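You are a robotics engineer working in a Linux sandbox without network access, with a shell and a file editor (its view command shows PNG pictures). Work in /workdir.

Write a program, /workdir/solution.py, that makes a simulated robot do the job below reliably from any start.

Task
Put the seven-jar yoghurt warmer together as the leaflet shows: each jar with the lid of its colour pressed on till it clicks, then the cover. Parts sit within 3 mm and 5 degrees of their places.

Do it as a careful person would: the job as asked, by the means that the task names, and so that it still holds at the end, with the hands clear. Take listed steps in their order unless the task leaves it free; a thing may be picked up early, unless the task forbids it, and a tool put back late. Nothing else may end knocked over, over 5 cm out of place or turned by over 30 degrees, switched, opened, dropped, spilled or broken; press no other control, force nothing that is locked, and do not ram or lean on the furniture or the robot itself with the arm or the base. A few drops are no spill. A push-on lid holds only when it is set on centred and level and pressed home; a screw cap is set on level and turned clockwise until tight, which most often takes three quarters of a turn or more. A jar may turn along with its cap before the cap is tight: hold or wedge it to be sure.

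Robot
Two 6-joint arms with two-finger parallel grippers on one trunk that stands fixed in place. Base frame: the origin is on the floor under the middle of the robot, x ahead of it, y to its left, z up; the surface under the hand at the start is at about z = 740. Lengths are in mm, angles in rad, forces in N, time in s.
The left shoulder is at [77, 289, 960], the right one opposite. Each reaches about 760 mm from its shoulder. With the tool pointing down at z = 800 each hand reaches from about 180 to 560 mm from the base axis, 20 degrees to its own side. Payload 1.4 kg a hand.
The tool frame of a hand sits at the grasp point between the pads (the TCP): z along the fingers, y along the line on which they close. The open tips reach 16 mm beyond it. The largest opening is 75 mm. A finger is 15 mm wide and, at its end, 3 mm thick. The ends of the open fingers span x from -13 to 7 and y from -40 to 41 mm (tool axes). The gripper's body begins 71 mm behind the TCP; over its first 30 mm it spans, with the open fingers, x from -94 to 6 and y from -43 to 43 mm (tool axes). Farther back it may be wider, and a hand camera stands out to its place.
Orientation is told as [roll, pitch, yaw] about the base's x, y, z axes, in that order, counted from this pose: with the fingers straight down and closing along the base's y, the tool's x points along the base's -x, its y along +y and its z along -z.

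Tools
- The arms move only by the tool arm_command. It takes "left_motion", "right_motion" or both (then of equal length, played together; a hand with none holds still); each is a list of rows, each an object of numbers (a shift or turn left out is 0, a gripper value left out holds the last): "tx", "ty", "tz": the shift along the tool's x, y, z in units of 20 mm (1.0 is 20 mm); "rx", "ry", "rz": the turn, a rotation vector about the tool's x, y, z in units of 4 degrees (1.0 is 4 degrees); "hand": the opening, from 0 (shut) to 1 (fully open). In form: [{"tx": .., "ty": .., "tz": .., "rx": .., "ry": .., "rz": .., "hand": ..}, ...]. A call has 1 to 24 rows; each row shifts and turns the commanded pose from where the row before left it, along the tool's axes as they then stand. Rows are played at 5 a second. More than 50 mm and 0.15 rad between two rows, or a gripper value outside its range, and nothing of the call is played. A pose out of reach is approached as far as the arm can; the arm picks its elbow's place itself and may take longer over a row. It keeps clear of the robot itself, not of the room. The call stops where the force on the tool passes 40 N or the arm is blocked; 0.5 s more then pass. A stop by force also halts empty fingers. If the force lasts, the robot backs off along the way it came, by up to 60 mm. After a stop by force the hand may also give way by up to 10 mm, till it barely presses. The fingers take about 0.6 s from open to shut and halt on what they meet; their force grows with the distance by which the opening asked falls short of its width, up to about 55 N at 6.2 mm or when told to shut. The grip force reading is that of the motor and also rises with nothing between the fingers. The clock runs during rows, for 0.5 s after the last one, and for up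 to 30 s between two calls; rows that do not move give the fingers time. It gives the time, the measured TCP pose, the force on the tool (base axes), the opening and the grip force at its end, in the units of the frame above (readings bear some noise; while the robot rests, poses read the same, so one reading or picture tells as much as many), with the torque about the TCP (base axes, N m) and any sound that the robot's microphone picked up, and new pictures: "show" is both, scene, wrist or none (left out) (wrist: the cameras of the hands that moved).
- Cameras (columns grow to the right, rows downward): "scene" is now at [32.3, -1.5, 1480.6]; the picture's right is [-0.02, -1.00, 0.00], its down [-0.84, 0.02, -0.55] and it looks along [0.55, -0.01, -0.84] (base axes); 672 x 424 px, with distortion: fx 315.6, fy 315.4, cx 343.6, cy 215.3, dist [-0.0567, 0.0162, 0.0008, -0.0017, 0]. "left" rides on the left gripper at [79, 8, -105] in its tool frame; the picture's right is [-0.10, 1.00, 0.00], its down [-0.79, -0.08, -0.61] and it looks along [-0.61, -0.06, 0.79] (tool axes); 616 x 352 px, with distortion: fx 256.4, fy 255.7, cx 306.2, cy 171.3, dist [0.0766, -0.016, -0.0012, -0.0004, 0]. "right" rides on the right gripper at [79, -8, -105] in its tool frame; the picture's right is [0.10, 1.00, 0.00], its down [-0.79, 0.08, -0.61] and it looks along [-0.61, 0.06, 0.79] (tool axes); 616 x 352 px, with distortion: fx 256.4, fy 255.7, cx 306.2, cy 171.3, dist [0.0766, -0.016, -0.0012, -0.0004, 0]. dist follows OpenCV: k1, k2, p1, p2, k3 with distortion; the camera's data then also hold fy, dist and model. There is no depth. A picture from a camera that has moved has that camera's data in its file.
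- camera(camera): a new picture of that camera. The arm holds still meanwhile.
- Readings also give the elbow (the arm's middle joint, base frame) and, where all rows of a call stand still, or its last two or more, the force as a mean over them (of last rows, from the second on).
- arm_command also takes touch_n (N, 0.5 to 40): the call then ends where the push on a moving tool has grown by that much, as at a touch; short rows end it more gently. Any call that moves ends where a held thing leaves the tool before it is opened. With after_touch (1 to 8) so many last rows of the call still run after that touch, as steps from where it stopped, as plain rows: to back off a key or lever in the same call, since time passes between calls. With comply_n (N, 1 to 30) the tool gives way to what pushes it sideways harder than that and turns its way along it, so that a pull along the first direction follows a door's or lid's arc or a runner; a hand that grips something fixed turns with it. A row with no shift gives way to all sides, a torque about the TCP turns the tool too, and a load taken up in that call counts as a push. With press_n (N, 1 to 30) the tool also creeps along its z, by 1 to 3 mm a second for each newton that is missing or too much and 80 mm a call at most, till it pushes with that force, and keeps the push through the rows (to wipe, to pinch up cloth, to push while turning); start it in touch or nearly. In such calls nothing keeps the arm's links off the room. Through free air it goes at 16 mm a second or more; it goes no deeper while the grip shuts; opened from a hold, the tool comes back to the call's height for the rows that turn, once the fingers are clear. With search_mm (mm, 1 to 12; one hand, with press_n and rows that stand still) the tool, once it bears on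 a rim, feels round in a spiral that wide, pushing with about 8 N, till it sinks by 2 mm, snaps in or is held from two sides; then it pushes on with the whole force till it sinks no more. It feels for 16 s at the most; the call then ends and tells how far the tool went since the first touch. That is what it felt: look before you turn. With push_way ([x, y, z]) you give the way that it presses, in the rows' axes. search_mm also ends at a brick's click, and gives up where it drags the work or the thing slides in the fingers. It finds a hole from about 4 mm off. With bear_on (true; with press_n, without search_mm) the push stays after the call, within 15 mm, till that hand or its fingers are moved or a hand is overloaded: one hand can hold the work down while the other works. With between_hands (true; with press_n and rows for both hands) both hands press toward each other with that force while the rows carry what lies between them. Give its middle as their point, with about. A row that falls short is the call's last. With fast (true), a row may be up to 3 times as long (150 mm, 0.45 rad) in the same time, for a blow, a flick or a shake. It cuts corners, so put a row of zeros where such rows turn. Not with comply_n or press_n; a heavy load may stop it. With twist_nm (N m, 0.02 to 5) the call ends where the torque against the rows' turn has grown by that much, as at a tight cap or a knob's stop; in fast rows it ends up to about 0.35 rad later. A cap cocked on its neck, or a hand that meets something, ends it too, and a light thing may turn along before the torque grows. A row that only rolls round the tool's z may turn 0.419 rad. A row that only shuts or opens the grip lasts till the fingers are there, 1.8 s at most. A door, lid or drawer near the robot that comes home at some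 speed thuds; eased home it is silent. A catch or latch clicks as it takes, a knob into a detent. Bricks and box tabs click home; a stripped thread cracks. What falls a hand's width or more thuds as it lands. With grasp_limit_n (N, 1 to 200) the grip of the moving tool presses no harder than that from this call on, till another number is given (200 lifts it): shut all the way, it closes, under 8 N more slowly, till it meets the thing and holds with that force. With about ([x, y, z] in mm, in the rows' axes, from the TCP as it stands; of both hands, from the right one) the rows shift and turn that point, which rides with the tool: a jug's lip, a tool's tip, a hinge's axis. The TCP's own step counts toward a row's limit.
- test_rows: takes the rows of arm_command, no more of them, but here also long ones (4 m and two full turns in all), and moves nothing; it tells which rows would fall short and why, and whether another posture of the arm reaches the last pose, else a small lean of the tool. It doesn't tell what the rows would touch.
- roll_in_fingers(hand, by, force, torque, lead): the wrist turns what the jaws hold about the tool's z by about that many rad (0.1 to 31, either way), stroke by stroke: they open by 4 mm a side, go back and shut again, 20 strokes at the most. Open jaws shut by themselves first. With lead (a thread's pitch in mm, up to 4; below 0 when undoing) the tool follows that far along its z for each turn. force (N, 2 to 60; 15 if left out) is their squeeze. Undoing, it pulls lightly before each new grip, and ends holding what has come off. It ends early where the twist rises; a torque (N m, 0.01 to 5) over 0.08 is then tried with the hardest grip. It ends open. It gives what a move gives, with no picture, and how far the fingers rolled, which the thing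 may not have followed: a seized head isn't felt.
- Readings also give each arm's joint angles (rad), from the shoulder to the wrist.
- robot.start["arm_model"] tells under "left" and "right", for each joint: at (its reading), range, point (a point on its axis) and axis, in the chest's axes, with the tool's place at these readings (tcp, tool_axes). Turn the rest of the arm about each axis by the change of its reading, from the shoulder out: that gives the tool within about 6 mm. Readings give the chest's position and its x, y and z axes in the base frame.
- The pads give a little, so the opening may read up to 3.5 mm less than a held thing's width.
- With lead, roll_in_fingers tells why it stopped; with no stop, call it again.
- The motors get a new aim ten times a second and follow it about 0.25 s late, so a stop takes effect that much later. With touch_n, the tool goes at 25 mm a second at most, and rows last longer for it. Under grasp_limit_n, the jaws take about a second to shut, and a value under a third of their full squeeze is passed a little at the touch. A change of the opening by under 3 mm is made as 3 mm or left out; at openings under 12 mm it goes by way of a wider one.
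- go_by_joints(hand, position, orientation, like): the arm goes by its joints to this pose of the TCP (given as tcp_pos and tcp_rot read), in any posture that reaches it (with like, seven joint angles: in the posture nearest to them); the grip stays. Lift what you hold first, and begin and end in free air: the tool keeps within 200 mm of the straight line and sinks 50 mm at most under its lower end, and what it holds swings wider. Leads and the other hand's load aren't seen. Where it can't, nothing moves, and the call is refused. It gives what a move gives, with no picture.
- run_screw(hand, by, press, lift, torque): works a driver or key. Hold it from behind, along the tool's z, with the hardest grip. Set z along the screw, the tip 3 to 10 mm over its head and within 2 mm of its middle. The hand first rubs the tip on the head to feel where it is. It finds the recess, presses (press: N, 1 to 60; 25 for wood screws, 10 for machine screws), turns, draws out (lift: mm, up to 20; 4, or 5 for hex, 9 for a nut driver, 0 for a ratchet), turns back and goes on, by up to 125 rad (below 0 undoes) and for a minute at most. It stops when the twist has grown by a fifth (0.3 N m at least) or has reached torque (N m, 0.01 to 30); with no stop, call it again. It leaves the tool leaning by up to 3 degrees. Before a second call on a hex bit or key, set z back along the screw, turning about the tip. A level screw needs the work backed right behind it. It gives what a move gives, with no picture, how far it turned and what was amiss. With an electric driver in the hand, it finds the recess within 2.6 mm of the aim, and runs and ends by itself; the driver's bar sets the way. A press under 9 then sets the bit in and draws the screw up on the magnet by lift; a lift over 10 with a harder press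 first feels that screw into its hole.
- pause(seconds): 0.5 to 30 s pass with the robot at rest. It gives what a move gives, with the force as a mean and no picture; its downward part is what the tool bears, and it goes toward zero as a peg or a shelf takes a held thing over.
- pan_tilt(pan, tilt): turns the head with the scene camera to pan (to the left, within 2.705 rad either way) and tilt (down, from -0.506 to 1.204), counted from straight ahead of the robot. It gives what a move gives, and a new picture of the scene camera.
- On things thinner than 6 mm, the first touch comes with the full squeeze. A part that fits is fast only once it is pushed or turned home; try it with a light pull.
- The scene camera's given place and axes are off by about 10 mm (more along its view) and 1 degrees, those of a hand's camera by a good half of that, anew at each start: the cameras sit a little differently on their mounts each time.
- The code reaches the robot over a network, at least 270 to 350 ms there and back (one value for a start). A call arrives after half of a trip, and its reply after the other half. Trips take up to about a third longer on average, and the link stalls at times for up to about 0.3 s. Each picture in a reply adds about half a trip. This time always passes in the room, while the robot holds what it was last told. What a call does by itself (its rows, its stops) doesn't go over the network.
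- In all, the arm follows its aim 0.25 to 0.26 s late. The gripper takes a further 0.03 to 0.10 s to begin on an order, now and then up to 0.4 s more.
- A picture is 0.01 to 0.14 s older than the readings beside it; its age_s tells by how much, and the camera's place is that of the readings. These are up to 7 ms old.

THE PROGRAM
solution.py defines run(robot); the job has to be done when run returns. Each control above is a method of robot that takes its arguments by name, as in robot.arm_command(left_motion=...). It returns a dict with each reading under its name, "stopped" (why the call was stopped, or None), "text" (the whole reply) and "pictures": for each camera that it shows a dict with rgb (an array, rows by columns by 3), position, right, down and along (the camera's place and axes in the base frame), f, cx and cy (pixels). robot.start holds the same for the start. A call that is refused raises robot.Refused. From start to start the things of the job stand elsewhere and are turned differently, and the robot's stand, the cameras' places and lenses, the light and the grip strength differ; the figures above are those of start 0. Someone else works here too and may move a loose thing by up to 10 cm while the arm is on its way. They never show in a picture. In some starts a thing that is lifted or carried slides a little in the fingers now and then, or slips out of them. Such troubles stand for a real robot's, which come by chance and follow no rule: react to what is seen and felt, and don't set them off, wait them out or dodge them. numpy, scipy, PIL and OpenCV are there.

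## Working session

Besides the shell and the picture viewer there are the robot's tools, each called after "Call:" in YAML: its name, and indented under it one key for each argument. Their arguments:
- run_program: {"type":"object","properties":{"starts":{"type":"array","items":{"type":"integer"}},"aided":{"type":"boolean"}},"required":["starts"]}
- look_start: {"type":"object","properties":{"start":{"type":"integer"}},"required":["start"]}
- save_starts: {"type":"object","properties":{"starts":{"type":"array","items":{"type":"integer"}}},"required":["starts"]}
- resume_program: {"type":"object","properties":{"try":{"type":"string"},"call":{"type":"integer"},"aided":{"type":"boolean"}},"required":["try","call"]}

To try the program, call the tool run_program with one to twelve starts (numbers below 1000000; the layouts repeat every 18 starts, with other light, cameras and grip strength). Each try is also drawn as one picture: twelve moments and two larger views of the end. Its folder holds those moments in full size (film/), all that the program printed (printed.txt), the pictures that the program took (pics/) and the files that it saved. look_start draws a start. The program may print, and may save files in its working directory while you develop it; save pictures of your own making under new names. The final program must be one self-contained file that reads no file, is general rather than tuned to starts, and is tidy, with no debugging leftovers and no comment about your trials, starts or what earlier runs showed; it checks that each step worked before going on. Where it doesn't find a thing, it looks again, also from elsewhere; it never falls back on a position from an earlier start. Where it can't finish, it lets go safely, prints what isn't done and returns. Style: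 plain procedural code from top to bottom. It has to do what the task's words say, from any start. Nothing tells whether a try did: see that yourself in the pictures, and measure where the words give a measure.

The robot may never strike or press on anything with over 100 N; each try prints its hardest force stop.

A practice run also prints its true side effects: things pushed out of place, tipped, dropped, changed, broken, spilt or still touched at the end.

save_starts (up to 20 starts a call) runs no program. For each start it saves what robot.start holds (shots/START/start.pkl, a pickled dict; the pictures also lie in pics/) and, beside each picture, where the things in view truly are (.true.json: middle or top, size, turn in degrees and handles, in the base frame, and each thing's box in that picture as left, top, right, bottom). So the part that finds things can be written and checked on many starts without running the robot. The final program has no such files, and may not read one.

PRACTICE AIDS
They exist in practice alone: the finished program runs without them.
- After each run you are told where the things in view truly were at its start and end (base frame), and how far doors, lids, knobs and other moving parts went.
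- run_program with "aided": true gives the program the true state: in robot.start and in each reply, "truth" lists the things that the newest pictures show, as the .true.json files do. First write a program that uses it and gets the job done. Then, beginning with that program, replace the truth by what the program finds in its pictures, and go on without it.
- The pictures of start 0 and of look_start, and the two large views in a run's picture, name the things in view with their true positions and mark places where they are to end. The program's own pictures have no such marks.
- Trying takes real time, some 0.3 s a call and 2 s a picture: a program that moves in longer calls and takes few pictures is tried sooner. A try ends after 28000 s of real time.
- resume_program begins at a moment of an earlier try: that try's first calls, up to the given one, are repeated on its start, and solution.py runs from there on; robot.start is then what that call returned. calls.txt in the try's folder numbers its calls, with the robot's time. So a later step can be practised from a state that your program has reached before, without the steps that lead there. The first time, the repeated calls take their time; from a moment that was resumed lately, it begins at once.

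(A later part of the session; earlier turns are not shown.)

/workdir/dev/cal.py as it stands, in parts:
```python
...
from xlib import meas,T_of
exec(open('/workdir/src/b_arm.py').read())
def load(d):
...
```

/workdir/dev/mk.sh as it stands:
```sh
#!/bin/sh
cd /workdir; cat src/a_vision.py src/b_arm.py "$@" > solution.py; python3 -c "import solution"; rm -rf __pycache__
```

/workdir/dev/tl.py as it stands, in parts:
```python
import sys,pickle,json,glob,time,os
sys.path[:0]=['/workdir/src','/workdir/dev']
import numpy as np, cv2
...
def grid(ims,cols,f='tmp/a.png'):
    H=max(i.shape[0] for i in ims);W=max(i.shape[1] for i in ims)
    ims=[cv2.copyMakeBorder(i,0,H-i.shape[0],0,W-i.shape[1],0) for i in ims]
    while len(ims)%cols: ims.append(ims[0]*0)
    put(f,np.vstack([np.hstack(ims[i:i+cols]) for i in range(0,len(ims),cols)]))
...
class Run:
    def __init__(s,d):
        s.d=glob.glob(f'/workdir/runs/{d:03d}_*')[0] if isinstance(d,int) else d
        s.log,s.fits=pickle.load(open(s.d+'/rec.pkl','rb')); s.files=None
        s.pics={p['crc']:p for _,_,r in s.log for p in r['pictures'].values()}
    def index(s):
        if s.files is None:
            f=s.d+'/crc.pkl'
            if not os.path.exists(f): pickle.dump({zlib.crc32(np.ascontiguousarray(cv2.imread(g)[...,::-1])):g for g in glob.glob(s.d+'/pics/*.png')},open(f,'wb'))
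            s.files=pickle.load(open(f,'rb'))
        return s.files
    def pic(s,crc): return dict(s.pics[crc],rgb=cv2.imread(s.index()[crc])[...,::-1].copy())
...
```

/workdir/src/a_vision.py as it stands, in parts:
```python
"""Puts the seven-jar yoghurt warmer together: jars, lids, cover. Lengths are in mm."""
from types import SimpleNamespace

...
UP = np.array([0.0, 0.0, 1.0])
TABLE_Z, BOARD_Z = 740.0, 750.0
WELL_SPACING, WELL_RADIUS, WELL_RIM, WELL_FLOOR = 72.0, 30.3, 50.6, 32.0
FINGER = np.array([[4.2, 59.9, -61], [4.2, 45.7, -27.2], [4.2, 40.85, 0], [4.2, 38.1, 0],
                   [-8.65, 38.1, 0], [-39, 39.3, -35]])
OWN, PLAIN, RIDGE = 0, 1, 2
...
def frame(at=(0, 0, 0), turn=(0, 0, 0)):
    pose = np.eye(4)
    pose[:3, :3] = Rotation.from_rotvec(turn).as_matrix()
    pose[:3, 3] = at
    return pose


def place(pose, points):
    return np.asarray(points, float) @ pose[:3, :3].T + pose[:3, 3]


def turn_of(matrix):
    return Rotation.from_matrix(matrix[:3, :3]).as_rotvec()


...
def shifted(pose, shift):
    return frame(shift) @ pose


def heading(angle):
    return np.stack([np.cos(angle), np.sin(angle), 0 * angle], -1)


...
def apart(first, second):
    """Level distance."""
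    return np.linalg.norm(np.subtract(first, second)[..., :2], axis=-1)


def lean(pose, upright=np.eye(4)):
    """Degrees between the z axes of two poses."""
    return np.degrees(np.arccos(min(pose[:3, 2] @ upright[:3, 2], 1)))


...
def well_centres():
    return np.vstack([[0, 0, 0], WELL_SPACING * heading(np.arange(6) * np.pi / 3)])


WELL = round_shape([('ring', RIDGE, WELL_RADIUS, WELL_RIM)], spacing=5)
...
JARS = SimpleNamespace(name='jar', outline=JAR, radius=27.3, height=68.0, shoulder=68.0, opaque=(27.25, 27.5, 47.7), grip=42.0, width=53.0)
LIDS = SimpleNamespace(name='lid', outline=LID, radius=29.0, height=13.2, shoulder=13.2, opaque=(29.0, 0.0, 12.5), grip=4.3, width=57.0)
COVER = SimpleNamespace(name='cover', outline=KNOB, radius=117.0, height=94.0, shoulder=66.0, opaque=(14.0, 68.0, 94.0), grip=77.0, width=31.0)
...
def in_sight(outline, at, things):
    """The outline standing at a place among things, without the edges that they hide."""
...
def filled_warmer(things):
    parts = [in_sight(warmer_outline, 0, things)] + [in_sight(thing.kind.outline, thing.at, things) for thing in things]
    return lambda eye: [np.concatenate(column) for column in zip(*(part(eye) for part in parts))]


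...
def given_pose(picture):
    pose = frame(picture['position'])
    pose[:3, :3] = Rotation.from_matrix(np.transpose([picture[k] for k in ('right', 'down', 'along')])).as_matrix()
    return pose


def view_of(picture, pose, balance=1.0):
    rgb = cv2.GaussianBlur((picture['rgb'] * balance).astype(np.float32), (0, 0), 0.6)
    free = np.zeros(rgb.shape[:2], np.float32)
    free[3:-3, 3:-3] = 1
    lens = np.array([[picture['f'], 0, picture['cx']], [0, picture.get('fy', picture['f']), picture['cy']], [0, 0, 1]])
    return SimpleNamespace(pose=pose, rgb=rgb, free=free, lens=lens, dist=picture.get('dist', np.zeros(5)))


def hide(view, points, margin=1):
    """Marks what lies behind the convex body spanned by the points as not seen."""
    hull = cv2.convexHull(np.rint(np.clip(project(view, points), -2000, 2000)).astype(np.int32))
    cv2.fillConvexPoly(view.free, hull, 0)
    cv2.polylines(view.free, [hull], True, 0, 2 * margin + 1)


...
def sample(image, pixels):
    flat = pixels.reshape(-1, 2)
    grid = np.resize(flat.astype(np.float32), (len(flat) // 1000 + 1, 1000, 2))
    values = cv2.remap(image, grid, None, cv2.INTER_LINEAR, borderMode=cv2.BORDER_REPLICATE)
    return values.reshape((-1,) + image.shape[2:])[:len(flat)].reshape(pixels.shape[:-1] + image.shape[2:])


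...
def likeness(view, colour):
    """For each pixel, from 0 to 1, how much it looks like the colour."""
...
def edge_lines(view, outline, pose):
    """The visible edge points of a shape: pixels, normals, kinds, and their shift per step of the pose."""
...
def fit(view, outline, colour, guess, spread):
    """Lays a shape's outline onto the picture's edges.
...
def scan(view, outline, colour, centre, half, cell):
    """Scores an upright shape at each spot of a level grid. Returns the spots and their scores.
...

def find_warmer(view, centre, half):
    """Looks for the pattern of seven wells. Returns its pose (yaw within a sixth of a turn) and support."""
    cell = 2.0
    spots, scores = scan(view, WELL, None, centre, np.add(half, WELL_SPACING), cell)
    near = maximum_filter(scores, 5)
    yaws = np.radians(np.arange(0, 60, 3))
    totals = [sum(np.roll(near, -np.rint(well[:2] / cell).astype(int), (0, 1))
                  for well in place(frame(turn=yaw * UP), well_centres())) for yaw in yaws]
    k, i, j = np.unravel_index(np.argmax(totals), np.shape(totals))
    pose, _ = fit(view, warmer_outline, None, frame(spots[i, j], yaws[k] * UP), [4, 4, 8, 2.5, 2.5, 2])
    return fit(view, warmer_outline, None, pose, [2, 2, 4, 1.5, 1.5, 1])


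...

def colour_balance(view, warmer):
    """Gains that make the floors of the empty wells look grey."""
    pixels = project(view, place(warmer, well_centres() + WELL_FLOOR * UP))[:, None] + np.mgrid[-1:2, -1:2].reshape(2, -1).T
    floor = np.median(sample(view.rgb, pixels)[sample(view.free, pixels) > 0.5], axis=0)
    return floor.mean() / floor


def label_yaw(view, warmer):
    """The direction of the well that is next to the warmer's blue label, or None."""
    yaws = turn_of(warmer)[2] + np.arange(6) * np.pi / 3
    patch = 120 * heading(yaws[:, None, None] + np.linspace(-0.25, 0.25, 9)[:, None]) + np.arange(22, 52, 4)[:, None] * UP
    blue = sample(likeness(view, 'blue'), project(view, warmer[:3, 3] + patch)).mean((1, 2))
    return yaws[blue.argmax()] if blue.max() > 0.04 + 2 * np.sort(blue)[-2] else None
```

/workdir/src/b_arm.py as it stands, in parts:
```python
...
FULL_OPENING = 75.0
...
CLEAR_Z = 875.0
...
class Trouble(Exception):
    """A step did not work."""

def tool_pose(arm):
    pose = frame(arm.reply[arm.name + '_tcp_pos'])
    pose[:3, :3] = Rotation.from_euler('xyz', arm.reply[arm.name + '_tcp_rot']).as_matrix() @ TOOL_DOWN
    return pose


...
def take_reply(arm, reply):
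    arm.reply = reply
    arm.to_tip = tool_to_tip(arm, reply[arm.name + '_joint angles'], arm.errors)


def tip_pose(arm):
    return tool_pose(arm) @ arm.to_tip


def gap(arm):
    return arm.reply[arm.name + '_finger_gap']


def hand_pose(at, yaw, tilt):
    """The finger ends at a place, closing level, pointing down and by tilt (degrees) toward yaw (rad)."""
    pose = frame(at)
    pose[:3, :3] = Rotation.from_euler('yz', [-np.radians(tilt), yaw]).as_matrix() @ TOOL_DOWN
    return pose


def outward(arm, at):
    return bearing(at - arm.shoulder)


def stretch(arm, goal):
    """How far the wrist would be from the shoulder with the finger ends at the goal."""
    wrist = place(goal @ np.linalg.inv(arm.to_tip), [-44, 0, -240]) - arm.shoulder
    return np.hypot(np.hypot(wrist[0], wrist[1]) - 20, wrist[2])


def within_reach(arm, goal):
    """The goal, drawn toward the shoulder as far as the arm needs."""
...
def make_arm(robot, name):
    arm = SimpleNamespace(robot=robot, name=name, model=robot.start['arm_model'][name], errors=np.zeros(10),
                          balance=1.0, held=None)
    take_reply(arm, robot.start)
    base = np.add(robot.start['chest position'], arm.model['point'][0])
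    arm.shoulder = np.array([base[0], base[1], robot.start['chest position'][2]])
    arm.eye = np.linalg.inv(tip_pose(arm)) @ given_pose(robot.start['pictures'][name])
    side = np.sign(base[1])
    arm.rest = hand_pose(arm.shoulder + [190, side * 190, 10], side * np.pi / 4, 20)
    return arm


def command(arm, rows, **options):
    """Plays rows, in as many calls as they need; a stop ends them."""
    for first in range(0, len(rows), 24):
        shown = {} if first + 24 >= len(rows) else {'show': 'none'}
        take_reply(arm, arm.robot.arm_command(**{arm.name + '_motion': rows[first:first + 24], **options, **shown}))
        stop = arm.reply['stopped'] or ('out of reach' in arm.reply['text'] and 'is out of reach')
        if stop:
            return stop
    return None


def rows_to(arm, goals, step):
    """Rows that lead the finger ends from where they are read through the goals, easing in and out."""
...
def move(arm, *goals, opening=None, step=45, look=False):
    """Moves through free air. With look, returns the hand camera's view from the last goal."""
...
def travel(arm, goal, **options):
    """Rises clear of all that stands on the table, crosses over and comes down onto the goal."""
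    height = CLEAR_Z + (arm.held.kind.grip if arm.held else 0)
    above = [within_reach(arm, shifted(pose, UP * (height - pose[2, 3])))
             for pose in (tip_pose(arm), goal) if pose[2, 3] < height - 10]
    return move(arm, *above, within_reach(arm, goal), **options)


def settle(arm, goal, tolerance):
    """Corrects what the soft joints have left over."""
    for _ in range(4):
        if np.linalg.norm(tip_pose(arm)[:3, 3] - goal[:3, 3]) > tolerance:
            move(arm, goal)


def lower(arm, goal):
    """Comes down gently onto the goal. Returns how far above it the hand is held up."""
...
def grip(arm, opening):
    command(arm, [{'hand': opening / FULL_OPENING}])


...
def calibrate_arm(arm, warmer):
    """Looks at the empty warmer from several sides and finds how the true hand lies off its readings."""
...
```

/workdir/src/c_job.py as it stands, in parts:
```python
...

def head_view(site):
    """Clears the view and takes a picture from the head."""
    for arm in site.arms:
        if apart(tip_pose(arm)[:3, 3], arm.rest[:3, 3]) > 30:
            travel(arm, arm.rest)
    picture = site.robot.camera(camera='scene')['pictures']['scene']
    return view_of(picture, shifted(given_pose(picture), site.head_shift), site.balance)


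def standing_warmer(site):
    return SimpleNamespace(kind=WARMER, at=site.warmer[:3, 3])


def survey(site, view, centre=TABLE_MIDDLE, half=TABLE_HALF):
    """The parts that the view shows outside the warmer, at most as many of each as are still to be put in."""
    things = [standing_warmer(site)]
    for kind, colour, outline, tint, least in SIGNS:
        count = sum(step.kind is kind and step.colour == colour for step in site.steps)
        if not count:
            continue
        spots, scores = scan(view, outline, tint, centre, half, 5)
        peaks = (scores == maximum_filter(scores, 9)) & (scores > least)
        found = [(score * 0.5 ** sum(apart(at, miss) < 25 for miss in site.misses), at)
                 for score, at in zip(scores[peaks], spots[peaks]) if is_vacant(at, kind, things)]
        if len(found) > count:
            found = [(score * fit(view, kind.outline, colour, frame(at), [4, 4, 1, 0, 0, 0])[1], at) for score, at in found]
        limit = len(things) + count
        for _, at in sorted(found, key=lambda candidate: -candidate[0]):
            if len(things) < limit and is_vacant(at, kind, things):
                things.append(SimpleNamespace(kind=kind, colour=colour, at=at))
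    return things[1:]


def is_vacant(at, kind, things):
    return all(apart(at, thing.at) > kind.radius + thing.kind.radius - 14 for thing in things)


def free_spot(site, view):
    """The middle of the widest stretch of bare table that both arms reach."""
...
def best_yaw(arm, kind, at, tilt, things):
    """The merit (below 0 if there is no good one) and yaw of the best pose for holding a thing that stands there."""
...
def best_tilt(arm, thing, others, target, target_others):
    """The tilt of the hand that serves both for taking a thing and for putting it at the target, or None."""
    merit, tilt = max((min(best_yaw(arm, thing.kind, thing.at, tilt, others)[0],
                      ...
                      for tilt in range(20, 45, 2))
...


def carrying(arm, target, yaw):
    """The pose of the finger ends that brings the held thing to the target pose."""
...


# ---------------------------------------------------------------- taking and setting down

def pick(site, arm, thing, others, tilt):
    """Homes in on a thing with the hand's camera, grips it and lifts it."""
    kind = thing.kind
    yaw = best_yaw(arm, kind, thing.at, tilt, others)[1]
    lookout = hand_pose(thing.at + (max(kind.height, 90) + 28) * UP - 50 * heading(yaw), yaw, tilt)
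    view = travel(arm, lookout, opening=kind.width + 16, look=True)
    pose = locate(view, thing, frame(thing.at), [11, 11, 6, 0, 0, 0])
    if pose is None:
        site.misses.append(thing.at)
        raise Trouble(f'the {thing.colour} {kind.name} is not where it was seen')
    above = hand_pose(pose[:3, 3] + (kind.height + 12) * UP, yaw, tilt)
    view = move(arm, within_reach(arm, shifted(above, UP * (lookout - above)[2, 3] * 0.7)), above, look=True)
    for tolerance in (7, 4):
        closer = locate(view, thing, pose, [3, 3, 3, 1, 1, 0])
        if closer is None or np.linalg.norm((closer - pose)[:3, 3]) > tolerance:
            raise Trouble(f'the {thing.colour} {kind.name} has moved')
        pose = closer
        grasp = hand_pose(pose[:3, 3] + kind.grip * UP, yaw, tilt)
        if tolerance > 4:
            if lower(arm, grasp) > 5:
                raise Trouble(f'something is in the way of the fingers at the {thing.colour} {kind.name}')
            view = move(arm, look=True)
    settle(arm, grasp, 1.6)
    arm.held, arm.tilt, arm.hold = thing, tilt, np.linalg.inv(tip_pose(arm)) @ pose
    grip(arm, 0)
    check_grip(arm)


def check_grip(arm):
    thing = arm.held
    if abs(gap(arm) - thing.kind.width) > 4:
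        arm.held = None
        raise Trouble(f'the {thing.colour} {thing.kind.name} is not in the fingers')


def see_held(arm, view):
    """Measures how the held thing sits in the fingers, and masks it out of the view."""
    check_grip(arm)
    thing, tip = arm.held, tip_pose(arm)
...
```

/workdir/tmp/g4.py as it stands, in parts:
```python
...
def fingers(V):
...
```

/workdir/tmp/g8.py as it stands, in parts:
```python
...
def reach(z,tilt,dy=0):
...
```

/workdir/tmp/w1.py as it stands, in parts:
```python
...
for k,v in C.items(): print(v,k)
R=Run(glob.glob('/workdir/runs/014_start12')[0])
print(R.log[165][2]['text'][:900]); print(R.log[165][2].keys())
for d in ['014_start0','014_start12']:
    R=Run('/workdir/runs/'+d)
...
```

```bash
cd /workdir && python3 - <<'E'
import sys; sys.path.insert(0,'/workdir/dev')
from tl import *
R=Run('/workdir/runs/014_start12')
print(repr(R.log[165][2]['heard']), repr(R.log[182][2]['heard']), 'heard' in R.log[164][2])
for d in ['014_start0','014_start1','014_start12']:
    R=Run('/workdir/runs/'+d)
    print([tuple((f['pose']-f['guess'])[:3,3].round().astype(int).tolist()) for f in R.fits if f['spread'][0]==11])
E
cp -r src tmp/src_014
python3 - <<'E'
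import re
p='/workdir/src/a_vision.py'; s=open(p).read()
old=s[s.index("def find_warmer"):s.index("def colour_balance")]
new='''def find_warmer(view, centre, half, outline=warmer_outline):
    """Looks for the pattern of seven wells. Returns its pose (yaw within a sixth of a turn) and support."""
    cell, yaws, found = 2.0, np.radians(np.arange(0, 60, 3)), []
    for rise in (0, 16, -16, 32, -32):
        spots, scores = scan(view, WELL, None, centre + rise * UP, np.add(half, WELL_SPACING), cell)
        near = maximum_filter(scores, 5)
        totals = [sum(np.roll(near, -np.rint(well[:2] / cell).astype(int), (0, 1))
                      for well in place(frame(turn=yaw * UP), well_centres())) for yaw in yaws]
        k, i, j = np.unravel_index(np.argmax(totals), np.shape(totals))
        pose, _ = fit(view, warmer_outline, None, frame(spots[i, j], yaws[k] * UP), [4, 4, 8, 2.5, 2.5, 2])
        found.append(fit(view, warmer_outline, None, pose, [2, 2, 4, 1.5, 1.5, 1]))
        if found[-1][1] > 0.6:
            break
    return max(found, key=lambda candidate: candidate[1])


def locate(view, thing, guess, spread):
    """The pose of a thing that is expected near the guess, or None where the picture does not show it there."""
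    pose, support = fit(view, thing.kind.outline, thing.colour, guess, spread)
    if max(spread) > 4:
        pose, support = fit(view, thing.kind.outline, thing.colour, pose, np.minimum(spread, 2))
    pixels, normals, kinds, _ = edge_lines(view, thing.kind.outline, pose)
    inside = (pixels - 3 * normals)[kinds == OWN]
    if support < 0.45 or len(inside) < 10:
        return None
    return pose if sample(likeness(view, thing.colour), inside).mean() > 0.22 else None


'''
new=new.replace(", outline=warmer_outline):","):")
s=s.replace(old,new); open(p,'w').write(s)

p='/workdir/src/b_arm.py'; s=open(p).read()
s=s.replace('''    arm.reply = reply
    arm.to_tip''','''    arm.reply = reply
    arm.clicked = arm.clicked or 'snap' in str(reply.get('heard'))
    arm.to_tip''')
s=s.replace("balance=1.0, held=None)","balance=1.0, held=None, clicked=False)")
s=s.replace('''        stop = arm.reply['stopped'] or ('out of reach' in arm.reply['text'] and 'is out of reach')
''','''        if arm.held and gap(arm) < arm.held.kind.width / 2:
            thing, arm.held = arm.held, None
            raise Trouble(f'{named(thing)} is not in the fingers')
        stop = arm.reply['stopped'] or ('out of reach' in arm.reply['text'] and 'does not reach that far')
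''')
s=s.replace('''def tool_pose(arm):''','''def named(thing):
    return f'the {thing.colour} {thing.kind.name}'


def tool_pose(arm):''')
open(p,'w').write(s)

p='/workdir/src/c_job.py'; s=open(p).read()
head=s[:s.index("# ---------------------------------------------------------------- taking and setting down")]
head=head.replace('''def head_view(site):
    """Clears the view and takes a picture from the head."""
    for arm in site.arms:
        if apart(tip_pose(arm)[:3, 3], arm.rest[:3, 3]) > 30:
            travel(arm, arm.rest)
    picture = site.robot.camera(camera='scene')['pictures']['scene']
    return view_of(picture, shifted(given_pose(picture), site.head_shift), site.balance)
''','''def withdraw(site):
    """Takes the empty hands out of the head's view."""
    for arm in site.arms:
        if not arm.held and apart(tip_pose(arm)[:3, 3], arm.rest[:3, 3]) > 30:
            travel(arm, arm.rest)


def head_view(site):
    withdraw(site)
    picture = site.robot.camera(camera='scene')['pictures']['scene']
    return view_of(picture, shifted(given_pose(picture), site.head_shift), site.balance)


def hand_views(site):
    """Looks down on the table from each hand, stretch by stretch."""
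    for arm in site.arms[::-1]:
        for turn in np.radians([-35, 0, 35]):
            yield travel(arm, hand_pose(arm.shoulder + 360 * heading(turn), turn, 30), opening=FULL_OPENING, look=True)
        withdraw(site)
''')
head=head.replace('''        found = [(score * 0.5 ** sum(apart(at, miss) < 25 for miss in site.misses), at)
                 for score, at in zip(scores[peaks], spots[peaks]) if is_vacant(at, kind, things)]
''','''        found = [(score * 0.5 ** sum(apart(at, miss) < 25 for miss in site.misses), at)
                 for score, at in zip(scores[peaks], spots[peaks]) if is_vacant(at, kind, things)]
        found = [(score, at) for score, at in found if score > least / 2]
''')
head=head.replace('''def is_vacant(at, kind, things):''','''def seek(site, step, view):
    """Finds the nearest part for the step, from the hands if the head's view shows none, and what else stands about."""
    things = []
    for view in chain_views([view], hand_views(site)):
        seen = survey(site, view)
        matches = [thing for thing in seen if thing.kind is step.kind and thing.colour == step.colour]
        things += [thing for thing in seen if is_vacant(thing.at, thing.kind, things)]
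        if matches:
            thing = min(matches, key=lambda match: apart(match.at, site.right.shoulder))
            return thing, [other for other in things if apart(other.at, thing.at) > 25] + [standing_warmer(site)]
    raise Trouble(f'{named(step)} is not seen')


def is_vacant(at, kind, things):'''.replace('chain_views','itertools.chain'))
tail='''# ---------------------------------------------------------------- taking and setting down

def pick(site, arm, thing, others, tilt):
    """Homes in on a thing with the hand's camera and grips it."""
    kind = thing.kind
    yaw = best_yaw(arm, kind, thing.at, tilt, others)[1]
    lookout = hand_pose(thing.at + (max(kind.height, 90) + 28) * UP - 50 * heading(yaw), yaw, tilt)
    view = travel(arm, lookout, opening=kind.width + 16, look=True)
    pose = locate(view, thing, frame(thing.at - 3 * UP), [12, 12, 7, 0, 0, 0])
    if pose is None:
        site.misses.append(thing.at)
        raise Trouble(f'{named(thing)} is not where it was seen')
    above = hand_pose(pose[:3, 3] + (kind.height + 12) * UP, yaw, tilt)
    view = move(arm, within_reach(arm, shifted(above, UP * (lookout - above)[2, 3] * 0.7)), above, look=True)
    pose = follow(view, thing, pose, 8)
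    if lower(arm, hand_pose(pose[:3, 3] + kind.grip * UP, yaw, tilt)) > 5:
        raise Trouble(f'something is in the way of the fingers at {named(thing)}')
    pose = follow(move(arm, look=True), thing, pose, 5)
    settle(arm, hand_pose(pose[:3, 3] + kind.grip * UP, yaw, tilt), 1.6)
    arm.held, arm.tilt, arm.hold = thing, tilt, np.linalg.inv(tip_pose(arm)) @ pose
    grip(arm, 0)
    if abs(gap(arm) - kind.width) > 4:
        let_go(arm)
        raise Trouble(f'the fingers have not closed squarely on {named(thing)}')


def follow(view, thing, pose, tolerance):
    """The thing's pose in a closer view."""
    closer = locate(view, thing, pose, [3, 3, 3, 1, 1, 0])
    if closer is None or np.linalg.norm((closer - pose)[:3, 3]) > tolerance:
        raise Trouble(f'{named(thing)} has moved')
    return closer


def see_held(arm, view):
    """Measures how the held thing sits in the fingers and masks it out of the view. Tells whether it was seen."""
    thing, tip = arm.held, tip_pose(arm)
    for spread in ([3, 3, 3, 2, 2, 0], [7, 7, 8, 7, 7, 0]):
        pose = locate(view, thing, tip @ arm.hold, spread)
        if pose is not None:
            arm.hold = np.linalg.inv(tip) @ pose
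            radius, foot, top = (thing.kind.radius, 0, 50) if thing.kind is JARS else thing.kind.opaque
            ring = radius * heading(np.linspace(0, 2 * np.pi, 40))
            hide(view, place(pose, np.vstack([ring + foot * UP, ring + top * UP])), 2)
            return True
    return False


def let_go(arm):
    """Opens a little and rises off the thing."""
    kind, arm.held = arm.held.kind, None
    grip(arm, kind.width + 9)
    move(arm, within_reach(arm, shifted(tip_pose(arm), (kind.height - kind.grip + 20) * UP)), step=20)


def set_down(arm, at, others):
    """Stands the held thing on the table."""
    yaw = best_yaw(arm, arm.held.kind, at, arm.tilt, others)[1]
    see_held(arm, travel(arm, carrying(arm, frame(at + 35 * UP), yaw), look=True))
    lower(arm, carrying(arm, frame(at - 12 * UP), yaw))
    let_go(arm)


def fetch(site, step):
    """Gets the step's thing into the right hand, by way of the table's middle where it is out of reach."""
    right, target = site.right, place(site.warmer, step.at)
    for _ in range(2):
        view = head_view(site)
        thing, others = seek(site, step, view)
        tilt = best_tilt(right, thing, others, target, contents_in_base(site, target))
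        arm = right if tilt else min(site.arms, key=lambda arm: apart(thing.at, arm.shoulder))
        if arm is not right:
            travel(right, right.rest)
        if tilt:
            return pick(site, right, thing, others, tilt)
        spot = free_spot(site, view)
        tilt = best_tilt(arm, thing, others, spot, others)
        if not tilt:
            break
        pick(site, arm, thing, others, tilt)
        set_down(arm, spot, others)
    raise Trouble(f'{named(step)} is out of reach')


# ---------------------------------------------------------------- assembling

LID_SEAT, COVER_SEAT = 59.0, 50.0


def leaflet_steps():
    """White in the middle, then red and green by turns with green at the label; jars, lids, cover."""
    def step(kind, colour, at, jar=None):
        return SimpleNamespace(kind=kind, colour=colour, at=at, jar=jar, tried=False)

    wells = [('white', 0), ('red', 2), ('red', 4), ('red', 6), ('green', 1), ('green', 3), ('green', 5)]
    jars = [step(JARS, colour, well_centres()[k] + WELL_FLOOR * UP) for colour, k in wells]
    lids = [step(LIDS, jar.colour, jar.at + LID_SEAT * UP, jar) for jar in jars]
    return jars + lids + [step(COVER, 'blue', COVER_SEAT * UP)]


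def contents_in_base(site, but_near):
    things = [SimpleNamespace(kind=thing.kind, at=place(site.warmer, thing.at)) for thing in site.contents]
    return [thing for thing in things if apart(thing.at, but_near) > 20]


def see_warmer(site, view, spread):
    """Updates the warmer's pose from a view of the right hand."""
    pose, support = fit(view, filled_warmer(site.contents), None, site.warmer, [spread] * 3 + [0.8] * 3)
    if support < 0.3:
        raise Trouble('the warmer is not where it was seen')
    site.warmer = pose


def see_seated(site, view, thing, spread):
    """The pose in the warmer's axes of a thing that is expected at its place there, or None."""
    around = [other for other in site.contents if other is not thing] + [thing]
    outline = in_sight(thing.kind.outline, 0, [SimpleNamespace(kind=o.kind, at=o.at - thing.at) for o in around])
    pose, support = fit(view, outline, thing.colour, site.warmer @ frame(thing.at), spread)
    return np.linalg.inv(site.warmer) @ pose if support > 0.38 else None


def see_both(site, view, spread):
    """Measures the held thing and the warmer in one view."""
    if not see_held(site.right, view):
        raise Trouble(f'{named(site.right.held)} has shifted in the fingers')
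    see_warmer(site, view, spread)


def align(site, step, yaw, rise, tolerance):
    """Holds the thing over its place, and corrects by sight until it is centred. Returns the place's pose."""
    arm = site.right
    for _ in range(6):
        view = move(arm, carrying(arm, site.warmer @ frame(step.at + rise * UP), yaw), step=20, look=True)
        see_both(site, view, 2)
        seen = see_seated(site, view, step.jar, [1.5, 1.5, 0.7, 0, 0, 0]) if step.jar else None
        if seen is not None:
            step.jar.at[:2] = step.at[:2] = seen[:2, 3]
        target = site.warmer @ frame(step.at)
        if apart((np.linalg.inv(target) @ tip_pose(arm) @ arm.hold)[:3, 3], 0) < tolerance:
            break
    return target


def bear_down(arm, pose, limit):
    """Pushes down at the pose, harder and harder, until a lid clicks or the push has reached the limit."""
    for _ in range(14):
        if arm.clicked or arm.reply[arm.name + '_ft_force'][2] > limit:
            break
        command(arm, rows_to(arm, [shifted(pose, -4 * UP)], 6))


def put_in(site, step):
    """Carries the held thing to its place in the warmer and lets go of it there."""
    arm = site.right
    target = site.warmer @ frame(step.at)
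    yaw = best_yaw(arm, step.kind, target[:3, 3], arm.tilt, contents_in_base(site, target[:3, 3]))[1]
    over = carrying(arm, frame(target[:3, 3] * [1, 1, 0] + CLEAR_Z * UP - 35 * heading(yaw)), yaw)
    see_both(site, travel(arm, over, look=True), 5)
    step.tried = True
    move(arm, within_reach(arm, carrying(arm, site.warmer @ frame(step.at * [1, 1, 0] + 122 * UP), yaw)))
    if step.kind is LIDS:
        target = align(site, step, yaw, 13, 0.9)
        for rise in (8, 4, 0):
            command(arm, rows_to(arm, [carrying(arm, target @ frame(rise * UP), yaw)], 6))
        bear_down(arm, carrying(arm, target, yaw), 20)
    else:
        target = align(site, step, yaw, 27 if step.kind is JARS else 16, 1.2)
        if lower(arm, carrying(arm, target @ frame(-2 * UP), yaw)) > 7:
            raise Trouble(f'{named(step)} does not go down into its place')
    let_go(arm)


def inspect(site, step):
    """Looks at the step's place. Returns the pose of its thing in the warmer's axes, or None if it is not there."""
    arm = site.right
    at = place(site.warmer, step.at)
    yaw = outward(arm, at)
    lookout = hand_pose(at * [1, 1, 0] + (CLEAR_Z + step.kind.grip / 2) * UP - 30 * heading(yaw), yaw, 22)
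    view = travel(arm, lookout, opening=FULL_OPENING, look=True)
    see_warmer(site, view, 3)
    pose = see_seated(site, view, step, [2, 2, 3, 2, 2, 0])
    if pose is None:
        pose = locate(view, step, site.warmer @ frame(step.at + 8 * UP), [10, 10, 8, 8, 8, 0])
        return None if pose is None else np.linalg.inv(site.warmer) @ pose
    return pose


def press_home(site, pose):
    """Presses the middle of a lid that lies on its jar with the shut fingers."""
    arm = site.right
    top = place(site.warmer @ pose, LIDS.height * UP)
    touch = hand_pose(top, outward(arm, top), 15) @ frame(-FINGER[2] * [1, 0, 0])
    move(arm, shifted(touch, 25 * UP), opening=0)
    settle(arm, shifted(touch, 6 * UP), 1.5)
    bear_down(arm, touch, 33)
    move(arm, shifted(touch, 30 * UP), step=20)


def is_home(site, step, pose):
    """Tells whether the thing seen at this pose sits right; a lid must have clicked, and is pressed if it has not."""
    seated = pose is not None and apart(pose[:3, 3], step.at) < 3.5 and abs(pose[2, 3] - step.at[2]) < 3 and lean(pose) < 4.5
    if step.kind is not LIDS:
        return seated
    if seated and not site.right.clicked:
        press_home(site, pose)
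    return site.right.clicked


def carry_out(site, step):
    """Brings the step's thing to its place, going on from wherever an earlier attempt has left it."""
    arm, target = site.right, place(site.warmer, step.at)
    for attempt in range(4):
        pose = inspect(site, step) if step.tried and not arm.clicked else None
        if is_home(site, step, pose):
            step.at[:2] = step.at[:2] if pose is None else pose[:2, 3]
            return
        if pose is None:
            fetch(site, step)
        else:
            thing = SimpleNamespace(kind=step.kind, colour=step.colour, at=place(site.warmer, pose[:3, 3]))
            pick(site, arm, thing, contents_in_base(site, target), 22)
        put_in(site, step)
    raise Trouble(f'{named(step)} does not sit right')


# ---------------------------------------------------------------- the job

def find_labelled_warmer(site):
    """The warmer's pose as the head sees it, with its x axis toward the label."""
    view = head_view(site)
    pose, support = find_warmer(view, np.array([480.0, 0.0, TABLE_Z]), (170, 330))
    if not site.contents:
        gains = colour_balance(view, pose)
        site.balance, view.rgb = site.balance * gains, view.rgb * gains
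    yaw = label_yaw(view, pose)
    if support < 0.3 or yaw is None:
        raise Trouble('the warmer is not seen')
    return frame(pose[:3, 3], yaw * UP)


def set_up(site):
    """Finds the warmer, and uses it to bring the cameras and both arms into agreement."""
    seen = find_labelled_warmer(site)
    for arm in site.arms:
        warmer = calibrate_arm(arm, shifted(seen, (TABLE_Z - seen[2, 3]) * UP))
        withdraw(site)
    if np.abs(find_labelled_warmer(site) - seen).max() > 4:
        raise Trouble('the warmer has moved')
    site.warmer, site.head_shift = warmer, (warmer - seen)[:3, 3]


def put_down_all(site):
    for arm in site.arms:
        if arm.held:
            travel(arm, shifted(tip_pose(arm), UP * max(CLEAR_Z + arm.held.kind.grip - tip_pose(arm)[2, 3], 0)))
            set_down(arm, free_spot(site, head_view(site)), [standing_warmer(site)])


def recover(site):
    """Frees the hands and looks whether the warmer is still in its place."""
    put_down_all(site)
    seen = find_labelled_warmer(site)
    if apart(seen[:3, 3], site.warmer[:3, 3]) > 12 or abs(turn_of(seen @ np.linalg.inv(site.warmer))[2]) > 0.06:
        site.warmer = shifted(seen, (site.warmer - seen)[2, 3] * UP)


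def run(robot):
    left, right = make_arm(robot, 'left'), make_arm(robot, 'right')
    site = SimpleNamespace(robot=robot, arms=(left, right), right=right, warmer=None, steps=leaflet_steps(),
                           contents=[], misses=[], head_shift=np.zeros(3), balance=1.0)
    failures = 0
    while site.steps and failures < 7:
        try:
            if site.warmer is None:
                set_up(site)
            elif failures:
                recover(site)
            carry_out(site, site.steps[0])
            site.contents.append(site.steps.pop(0))
            failures, right.clicked = 0, False
        except (Trouble, robot.Refused) as trouble:
            print(f'Setback: {trouble}.')
            failures += 1
    for tidy_up in (put_down_all, put_down_all, withdraw):
        try:
            tidy_up(site)
        except (Trouble, robot.Refused) as trouble:
            print(f'Setback: {trouble}.')
    print('Not in place: ' + ', '.join(map(named, site.steps)) + '.' if site.steps else 'The warmer is put together.')
'''
open(p,'w').write(head+tail)
p='/workdir/src/a_vision.py'; s=open(p).read()
s=s.replace('from types import SimpleNamespace','import itertools\nfrom types import SimpleNamespace'); open(p,'w').write(s)
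E
dev/mk.sh src/c_job.py dev/wrap.py; python3 -m pyflakes solution.py 2>&1 | head
```

```text
'snap' 'thud' False
[(1, 2, -3), (5, -1, -2), (5, 2, -2), (3, 7, 0), (7, 2, -2), (6, 4, -1), (8, 9, -1), (-4, 11, 0)]
[(-13, 2, -2)]
[(-11, 6, -2), (-5, -2, -2), (-4, 1, -1), (2, -2, -1), (1, -2, -2), (-4, -1, -1), (-2, 0, -1), (-10, 0, 1), (-5, -4, 0), (-3, -5, 0)]
python3.13: No module named pyflakes
```

```bash
cd /workdir && python3 - <<'E'
p='/workdir/src/c_job.py'; s=open(p).read()
s=s.replace('''        arm = right if tilt else min(site.arms, key=lambda arm: apart(thing.at, arm.shoulder))
        if arm is not right:
            travel(right, right.rest)
        if tilt:
            return pick(site, right, thing, others, tilt)
''','''        if tilt:
            return pick(site, right, thing, others, tilt)
        arm = min(site.arms, key=lambda arm: apart(thing.at, arm.shoulder))
''')
s=s.replace('''        if matches:
            thing = min''','''        if matches:
            withdraw(site)
            thing = min''')
open(p,'w').write(s)
E
sed -i "s/^for _n in '.*'.split/for _n in 'set_up survey seek free_spot pick set_down put_in align bear_down press_home inspect is_home lower recover fetch let_go carry_out'.split/" dev/wrap.py
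dev/mk.sh src/c_job.py dev/wrap.py
```

```text
(no output)
```

Call:
run_program:
  starts: [12,1]
  aided: true

```text
start 12: the program ran to its end; ended at 773 s after 333 calls; force stops 0; side effects: none; picture: runs/015_start12/film.png
truly, at the start (base frame, mm): jar warmer middle [482.0, -129.0, 769.0], turned -107.0 degrees; white banded jar middle [425.0, -343.0, 784.0], turned -90.0 degrees; red banded jar middle [425.0, -421.0, 784.0], turned -90.0 degrees; green banded jar middle [520.0, -343.0, 784.0], turned -90.0 degrees; red banded jar middle [425.0, -499.0, 784.0], turned -90.0 degrees; green banded jar middle [520.0, -421.0, 784.0], turned -90.0 degrees; red banded jar middle [615.0, -343.0, 784.0], turned -90.0 degrees; green banded jar middle [615.0, -421.0, 784.0], turned -90.0 degrees; warmer cover middle [484.0, 317.0, 797.0], turned -89.0 degrees; white snap lid middle [520.0, -499.0, 756.0], turned -90.0 degrees; red snap lid middle [425.0, -577.0, 756.0], turned -90.0 degrees; green snap lid middle [520.0, -577.0, 756.0], turned -90.0 degrees; red snap lid middle [374.0, 462.0, 756.0], turned -89.0 degrees; green snap lid middle [615.0, -577.0, 756.0], turned -90.0 degrees; red snap lid middle [615.0, -499.0, 756.0], turned -90.0 degrees; green snap lid middle [590.0, 464.0, 756.0], turned -89.0 degrees
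truly, at the end (base frame, mm): jar warmer middle [482.0, -129.0, 769.0], turned -107.0 degrees; white banded jar middle [484.0, -130.0, 806.0], turned -28.0 degrees; red banded jar middle [431.0, -179.0, 806.0], turned -55.0 degrees; green banded jar middle [414.0, -110.0, 806.0], turned -97.0 degrees; red banded jar middle [554.0, -151.0, 806.0], turned -45.0 degrees; green banded jar middle [501.0, -199.0, 806.0], turned -107.0 degrees; red banded jar middle [468.0, -59.0, 806.0], turned -27.0 degrees; green banded jar middle [536.0, -80.0, 806.0], turned -74.0 degrees; warmer cover middle [484.0, -129.0, 835.0], turned -168.0 degrees; white snap lid middle [484.0, -130.0, 837.0], turned -15.0 degrees; red snap lid middle [431.0, -179.0, 837.0], turned -11.0 degrees; green snap lid middle [414.0, -110.0, 837.0], turned -16.0 degrees; red snap lid middle [468.0, -59.0, 837.0], turned -171.0 degrees; green snap lid middle [501.0, -199.0, 837.0], turned -21.0 degrees; red snap lid middle [554.0, -151.0, 837.0], turned -84.0 degrees; green snap lid middle [536.0, -80.0, 837.0], turned -106.0 degrees
The warmer is put together.
cpu 88 calls 334

start 1: the program ran to its end; ended at 568 s after 171 calls; force stops 0; side effects: none; picture: runs/015_start1/film.png
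truly, at the start (base frame, mm): jar warmer middle [535.0, -154.0, 769.0], turned -82.0 degrees; white banded jar middle [425.0, -343.0, 784.0], turned -90.0 degrees; red banded jar middle [425.0, -421.0, 784.0], turned -90.0 degrees; green banded jar middle [520.0, -343.0, 784.0], turned -90.0 degrees; red banded jar middle [425.0, -499.0, 784.0], turned -90.0 degrees; green banded jar middle [520.0, -421.0, 784.0], turned -90.0 degrees; red banded jar middle [615.0, -343.0, 784.0], turned -90.0 degrees; green banded jar middle [615.0, -421.0, 784.0], turned -90.0 degrees; warmer cover middle [494.0, 299.0, 797.0], turned -104.0 degrees; white snap lid middle [520.0, -499.0, 756.0], turned -90.0 degrees; red snap lid middle [425.0, -577.0, 756.0], turned -90.0 degrees; green snap lid middle [520.0, -577.0, 756.0], turned -90.0 degrees; red snap lid middle [425.0, 467.0, 756.0], turned -104.0 degrees; green snap lid middle [615.0, -577.0, 756.0], turned -90.0 degrees; red snap lid middle [615.0, -499.0, 756.0], turned -90.0 degrees; green snap lid middle [635.0, 414.0, 756.0], turned -104.0 degrees
truly, at the end (base frame, mm): jar warmer middle [535.0, -154.0, 769.0], turned -82.0 degrees; white banded jar middle [537.0, -153.0, 806.0], turned -61.0 degrees; red banded jar middle [510.0, -221.0, 806.0], turned -62.0 degrees; green banded jar middle [466.0, -164.0, 806.0], turned -68.0 degrees; red banded jar middle [608.0, -144.0, 806.0], turned -50.0 degrees; green banded jar middle [580.0, -210.0, 806.0], turned -81.0 degrees; red banded jar middle [493.0, -97.0, 806.0], turned -81.0 degrees; green banded jar middle [572.0, -471.0, 777.0], turned -21.0 degrees; warmer cover middle [494.0, 299.0, 797.0], turned -104.0 degrees; white snap lid middle [495.0, -508.0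, 756.0], turned -93.0 degrees; red snap lid middle [425.0, -577.0, 756.0], turned -90.0 degrees; green snap lid middle [520.0, -577.0, 756.0], turned -90.0 degrees; red snap lid middle [425.0, 467.0, 756.0], turned -104.0 degrees; green snap lid middle [615.0, -577.0, 756.0], turned -90.0 degrees; red snap lid middle [621.0, -502.0, 756.0], turned -89.0 degrees; green snap lid middle [635.0, 414.0, 756.0], turned -104.0 degrees
Setback: the green jar is not in the fingers.
Setback: the green jar is not where it was seen.
Setback: the green jar is out of reach.
Setback: the green jar is not where it was seen.
Setback: the green jar is not where it was seen.
Setback: the green jar is not where it was seen.
Setback: the green jar is not where it was seen.
Not in place: the green jar, the white lid, the red lid, the red lid, the red lid, the green lid, the green lid, the green lid, the blue cover.
cpu 159 calls 172
```

```bash
cd /workdir && ls runs | tail -3 && python3 dev/lg.py 015_start1 112 140 x | cut -c1-200
```

```text
014_start12
015_start1
015_start12
112 298s pick>settle.m r1 [609.5 -419.4 806.4] F[1 0 0] g68.8 |gj 615,-421,750 t0
113 299s fetch>pick>grip r1 [609.8 -418.6 806.5] F[2 -1 1] g52.2 |gj 615,-421,750 t0
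114 302s put_in>travel.m r18 [586. -396.6 931.8] F[0 0 0] g0.0 STOP row 7 : the held thing left the tool; the comma heard: thud
115 305s withdraw>travel.m r12 [252.4 -486. 986. ] F[1 0 1] g0.0
116 0s recover>find_labelled_warmer>head_view
117 0s carry_out>fetch>head_view
118 318s hand_views>travel.m r6 [347.6 -504.8 980.4] F[-1 0 -1] g74.9
119 323s hand_views>travel.m r10 [415.1 -300.7 975.6] F[0 0 0] g74.9
120 328s hand_views>travel.m r10 [352.6 -96.3 977.2] F[0 0 0] g74.9
121 335s withdraw>travel.m r16 [249. -490.6 989.5] F[-2 1 -2] g74.9
122 339s hand_views>travel.m l18 [340. 97.7 977. ] F[0 1 -1] g74.9
123 346s withdraw>travel.m l16 [249.2 481.7 987.5] F[-1 -1 0] g74.9
124 349s pick>travel.m r10 [444.3 -475.2 886.7] F[-2 1 1] g69.1
125 352s withdraw>travel.m r8 [250.4 -487.3 986.6] F[1 0 0] g69.1
126 0s recover>find_labelled_warmer>head_view
127 0s carry_out>fetch>head_view
128 365s hand_views>travel.m r6 [349.1 -507.2 977.9] F[0 0 -1] g74.9
129 371s hand_views>travel.m r10 [416.8 -298.2 978. ] F[-1 0 -1] g74.9
130 376s hand_views>travel.m r10 [352.3 -97.7 977.7] F[2 0 1] g74.9
131 382s withdraw>travel.m r16 [248.3 -489.2 987. ] F[-1 0 0] g74.9
132 0s recover>find_labelled_warmer>head_view
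133 0s carry_out>fetch>head_view
134 396s hand_views>travel.m r6 [348.4 -507. 980.1] F[0 0 0] g74.9
135 401s hand_views>travel.m r10 [415.8 -298. 977.9] F[-1 0 0] g74.9
136 406s hand_views>travel.m r10 [351.9 -96.1 975.2] F[0 0 0] g74.9
137 412s withdraw>travel.m r16 [251. -490.1 988.3] F[-1 1 -2] g74.9
138 417s hand_views>travel.m l17 [343.5 99.5 976.4] F[1 0 0] g74.9
139 423s withdraw>travel.m l15 [245.1 481.4 989.1] F[-1 0 1] g74.9
```

View /workdir/runs/015_start1/film.png

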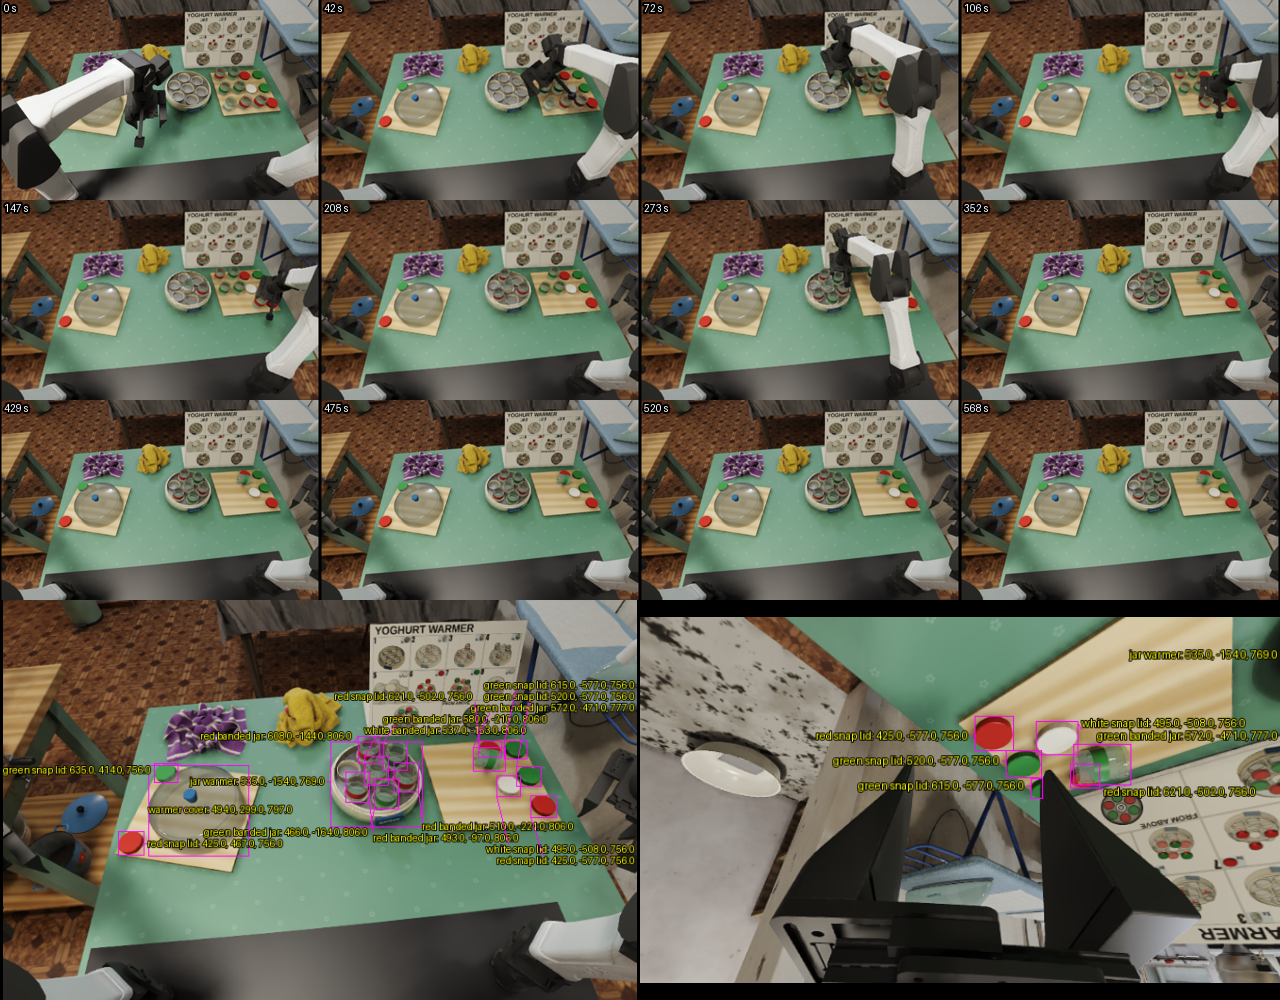

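```bash
cd /workdir && rm -f tmp/a.png && cat > tmp/w2.py <<'E'
import sys; sys.path.insert(0,'/workdir/dev')
from tl import *
R=Run('/workdir/runs/015_start1')
def P(i): return R.pic(list(R.log[i][2]['pictures'].values())[0]['crc'])['rgb']
cams=[i for i,(n,k,r) in enumerate(R.log) if n=='camera']; print(cams)
a,b=P(max(c for c in cams if c<112)),P(116)
d=np.clip(4*abs(cv2.GaussianBlur(a.astype('f4')-b,(0,0),1)),0,255)
crop=lambda x: cv2.resize(x[110:260,330:630].astype('u1'),None,fx=2.05,fy=2.05,interpolation=cv2.INTER_CUBIC)
grid([P(118)[::-1,::-1],P(119)[::-1,::-1],P(124)[::-1,::-1],crop(b),crop(d),crop(a)],2)
print([t for t in R.log[118][2]['truth'] if 'green banded' in t['name']])
E
python3 tmp/w2.py
```

```text
[2, 13, 14, 30, 45, 62, 76, 90, 106, 116, 117, 126, 127, 132, 133, 142, 143, 152, 153, 162, 163]
[{'name': 'green banded jar', 'centre': [466.0, -164.0, 806.0], 'size': [54.0, 54.0, 68.0], 'yaw': -68.0, 'tilt': 0, 'foot_top_z': [772.0, 840.0]}, {'name': 'green banded jar', 'centre': [580.0, -210.0, 806.0], 'size': [54.0, 54.0, 68.0], 'yaw': -81.0, 'tilt': 0, 'foot_top_z': [772.0, 840.0]}, {'name': 'green banded jar', 'centre': [572.0, -471.0, 777.0], 'size': [54.0, 54.0, 68.0], 'yaw': -21.0, 'tilt': 90, 'foot_top_z': [740.0, 814.0]}]
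```

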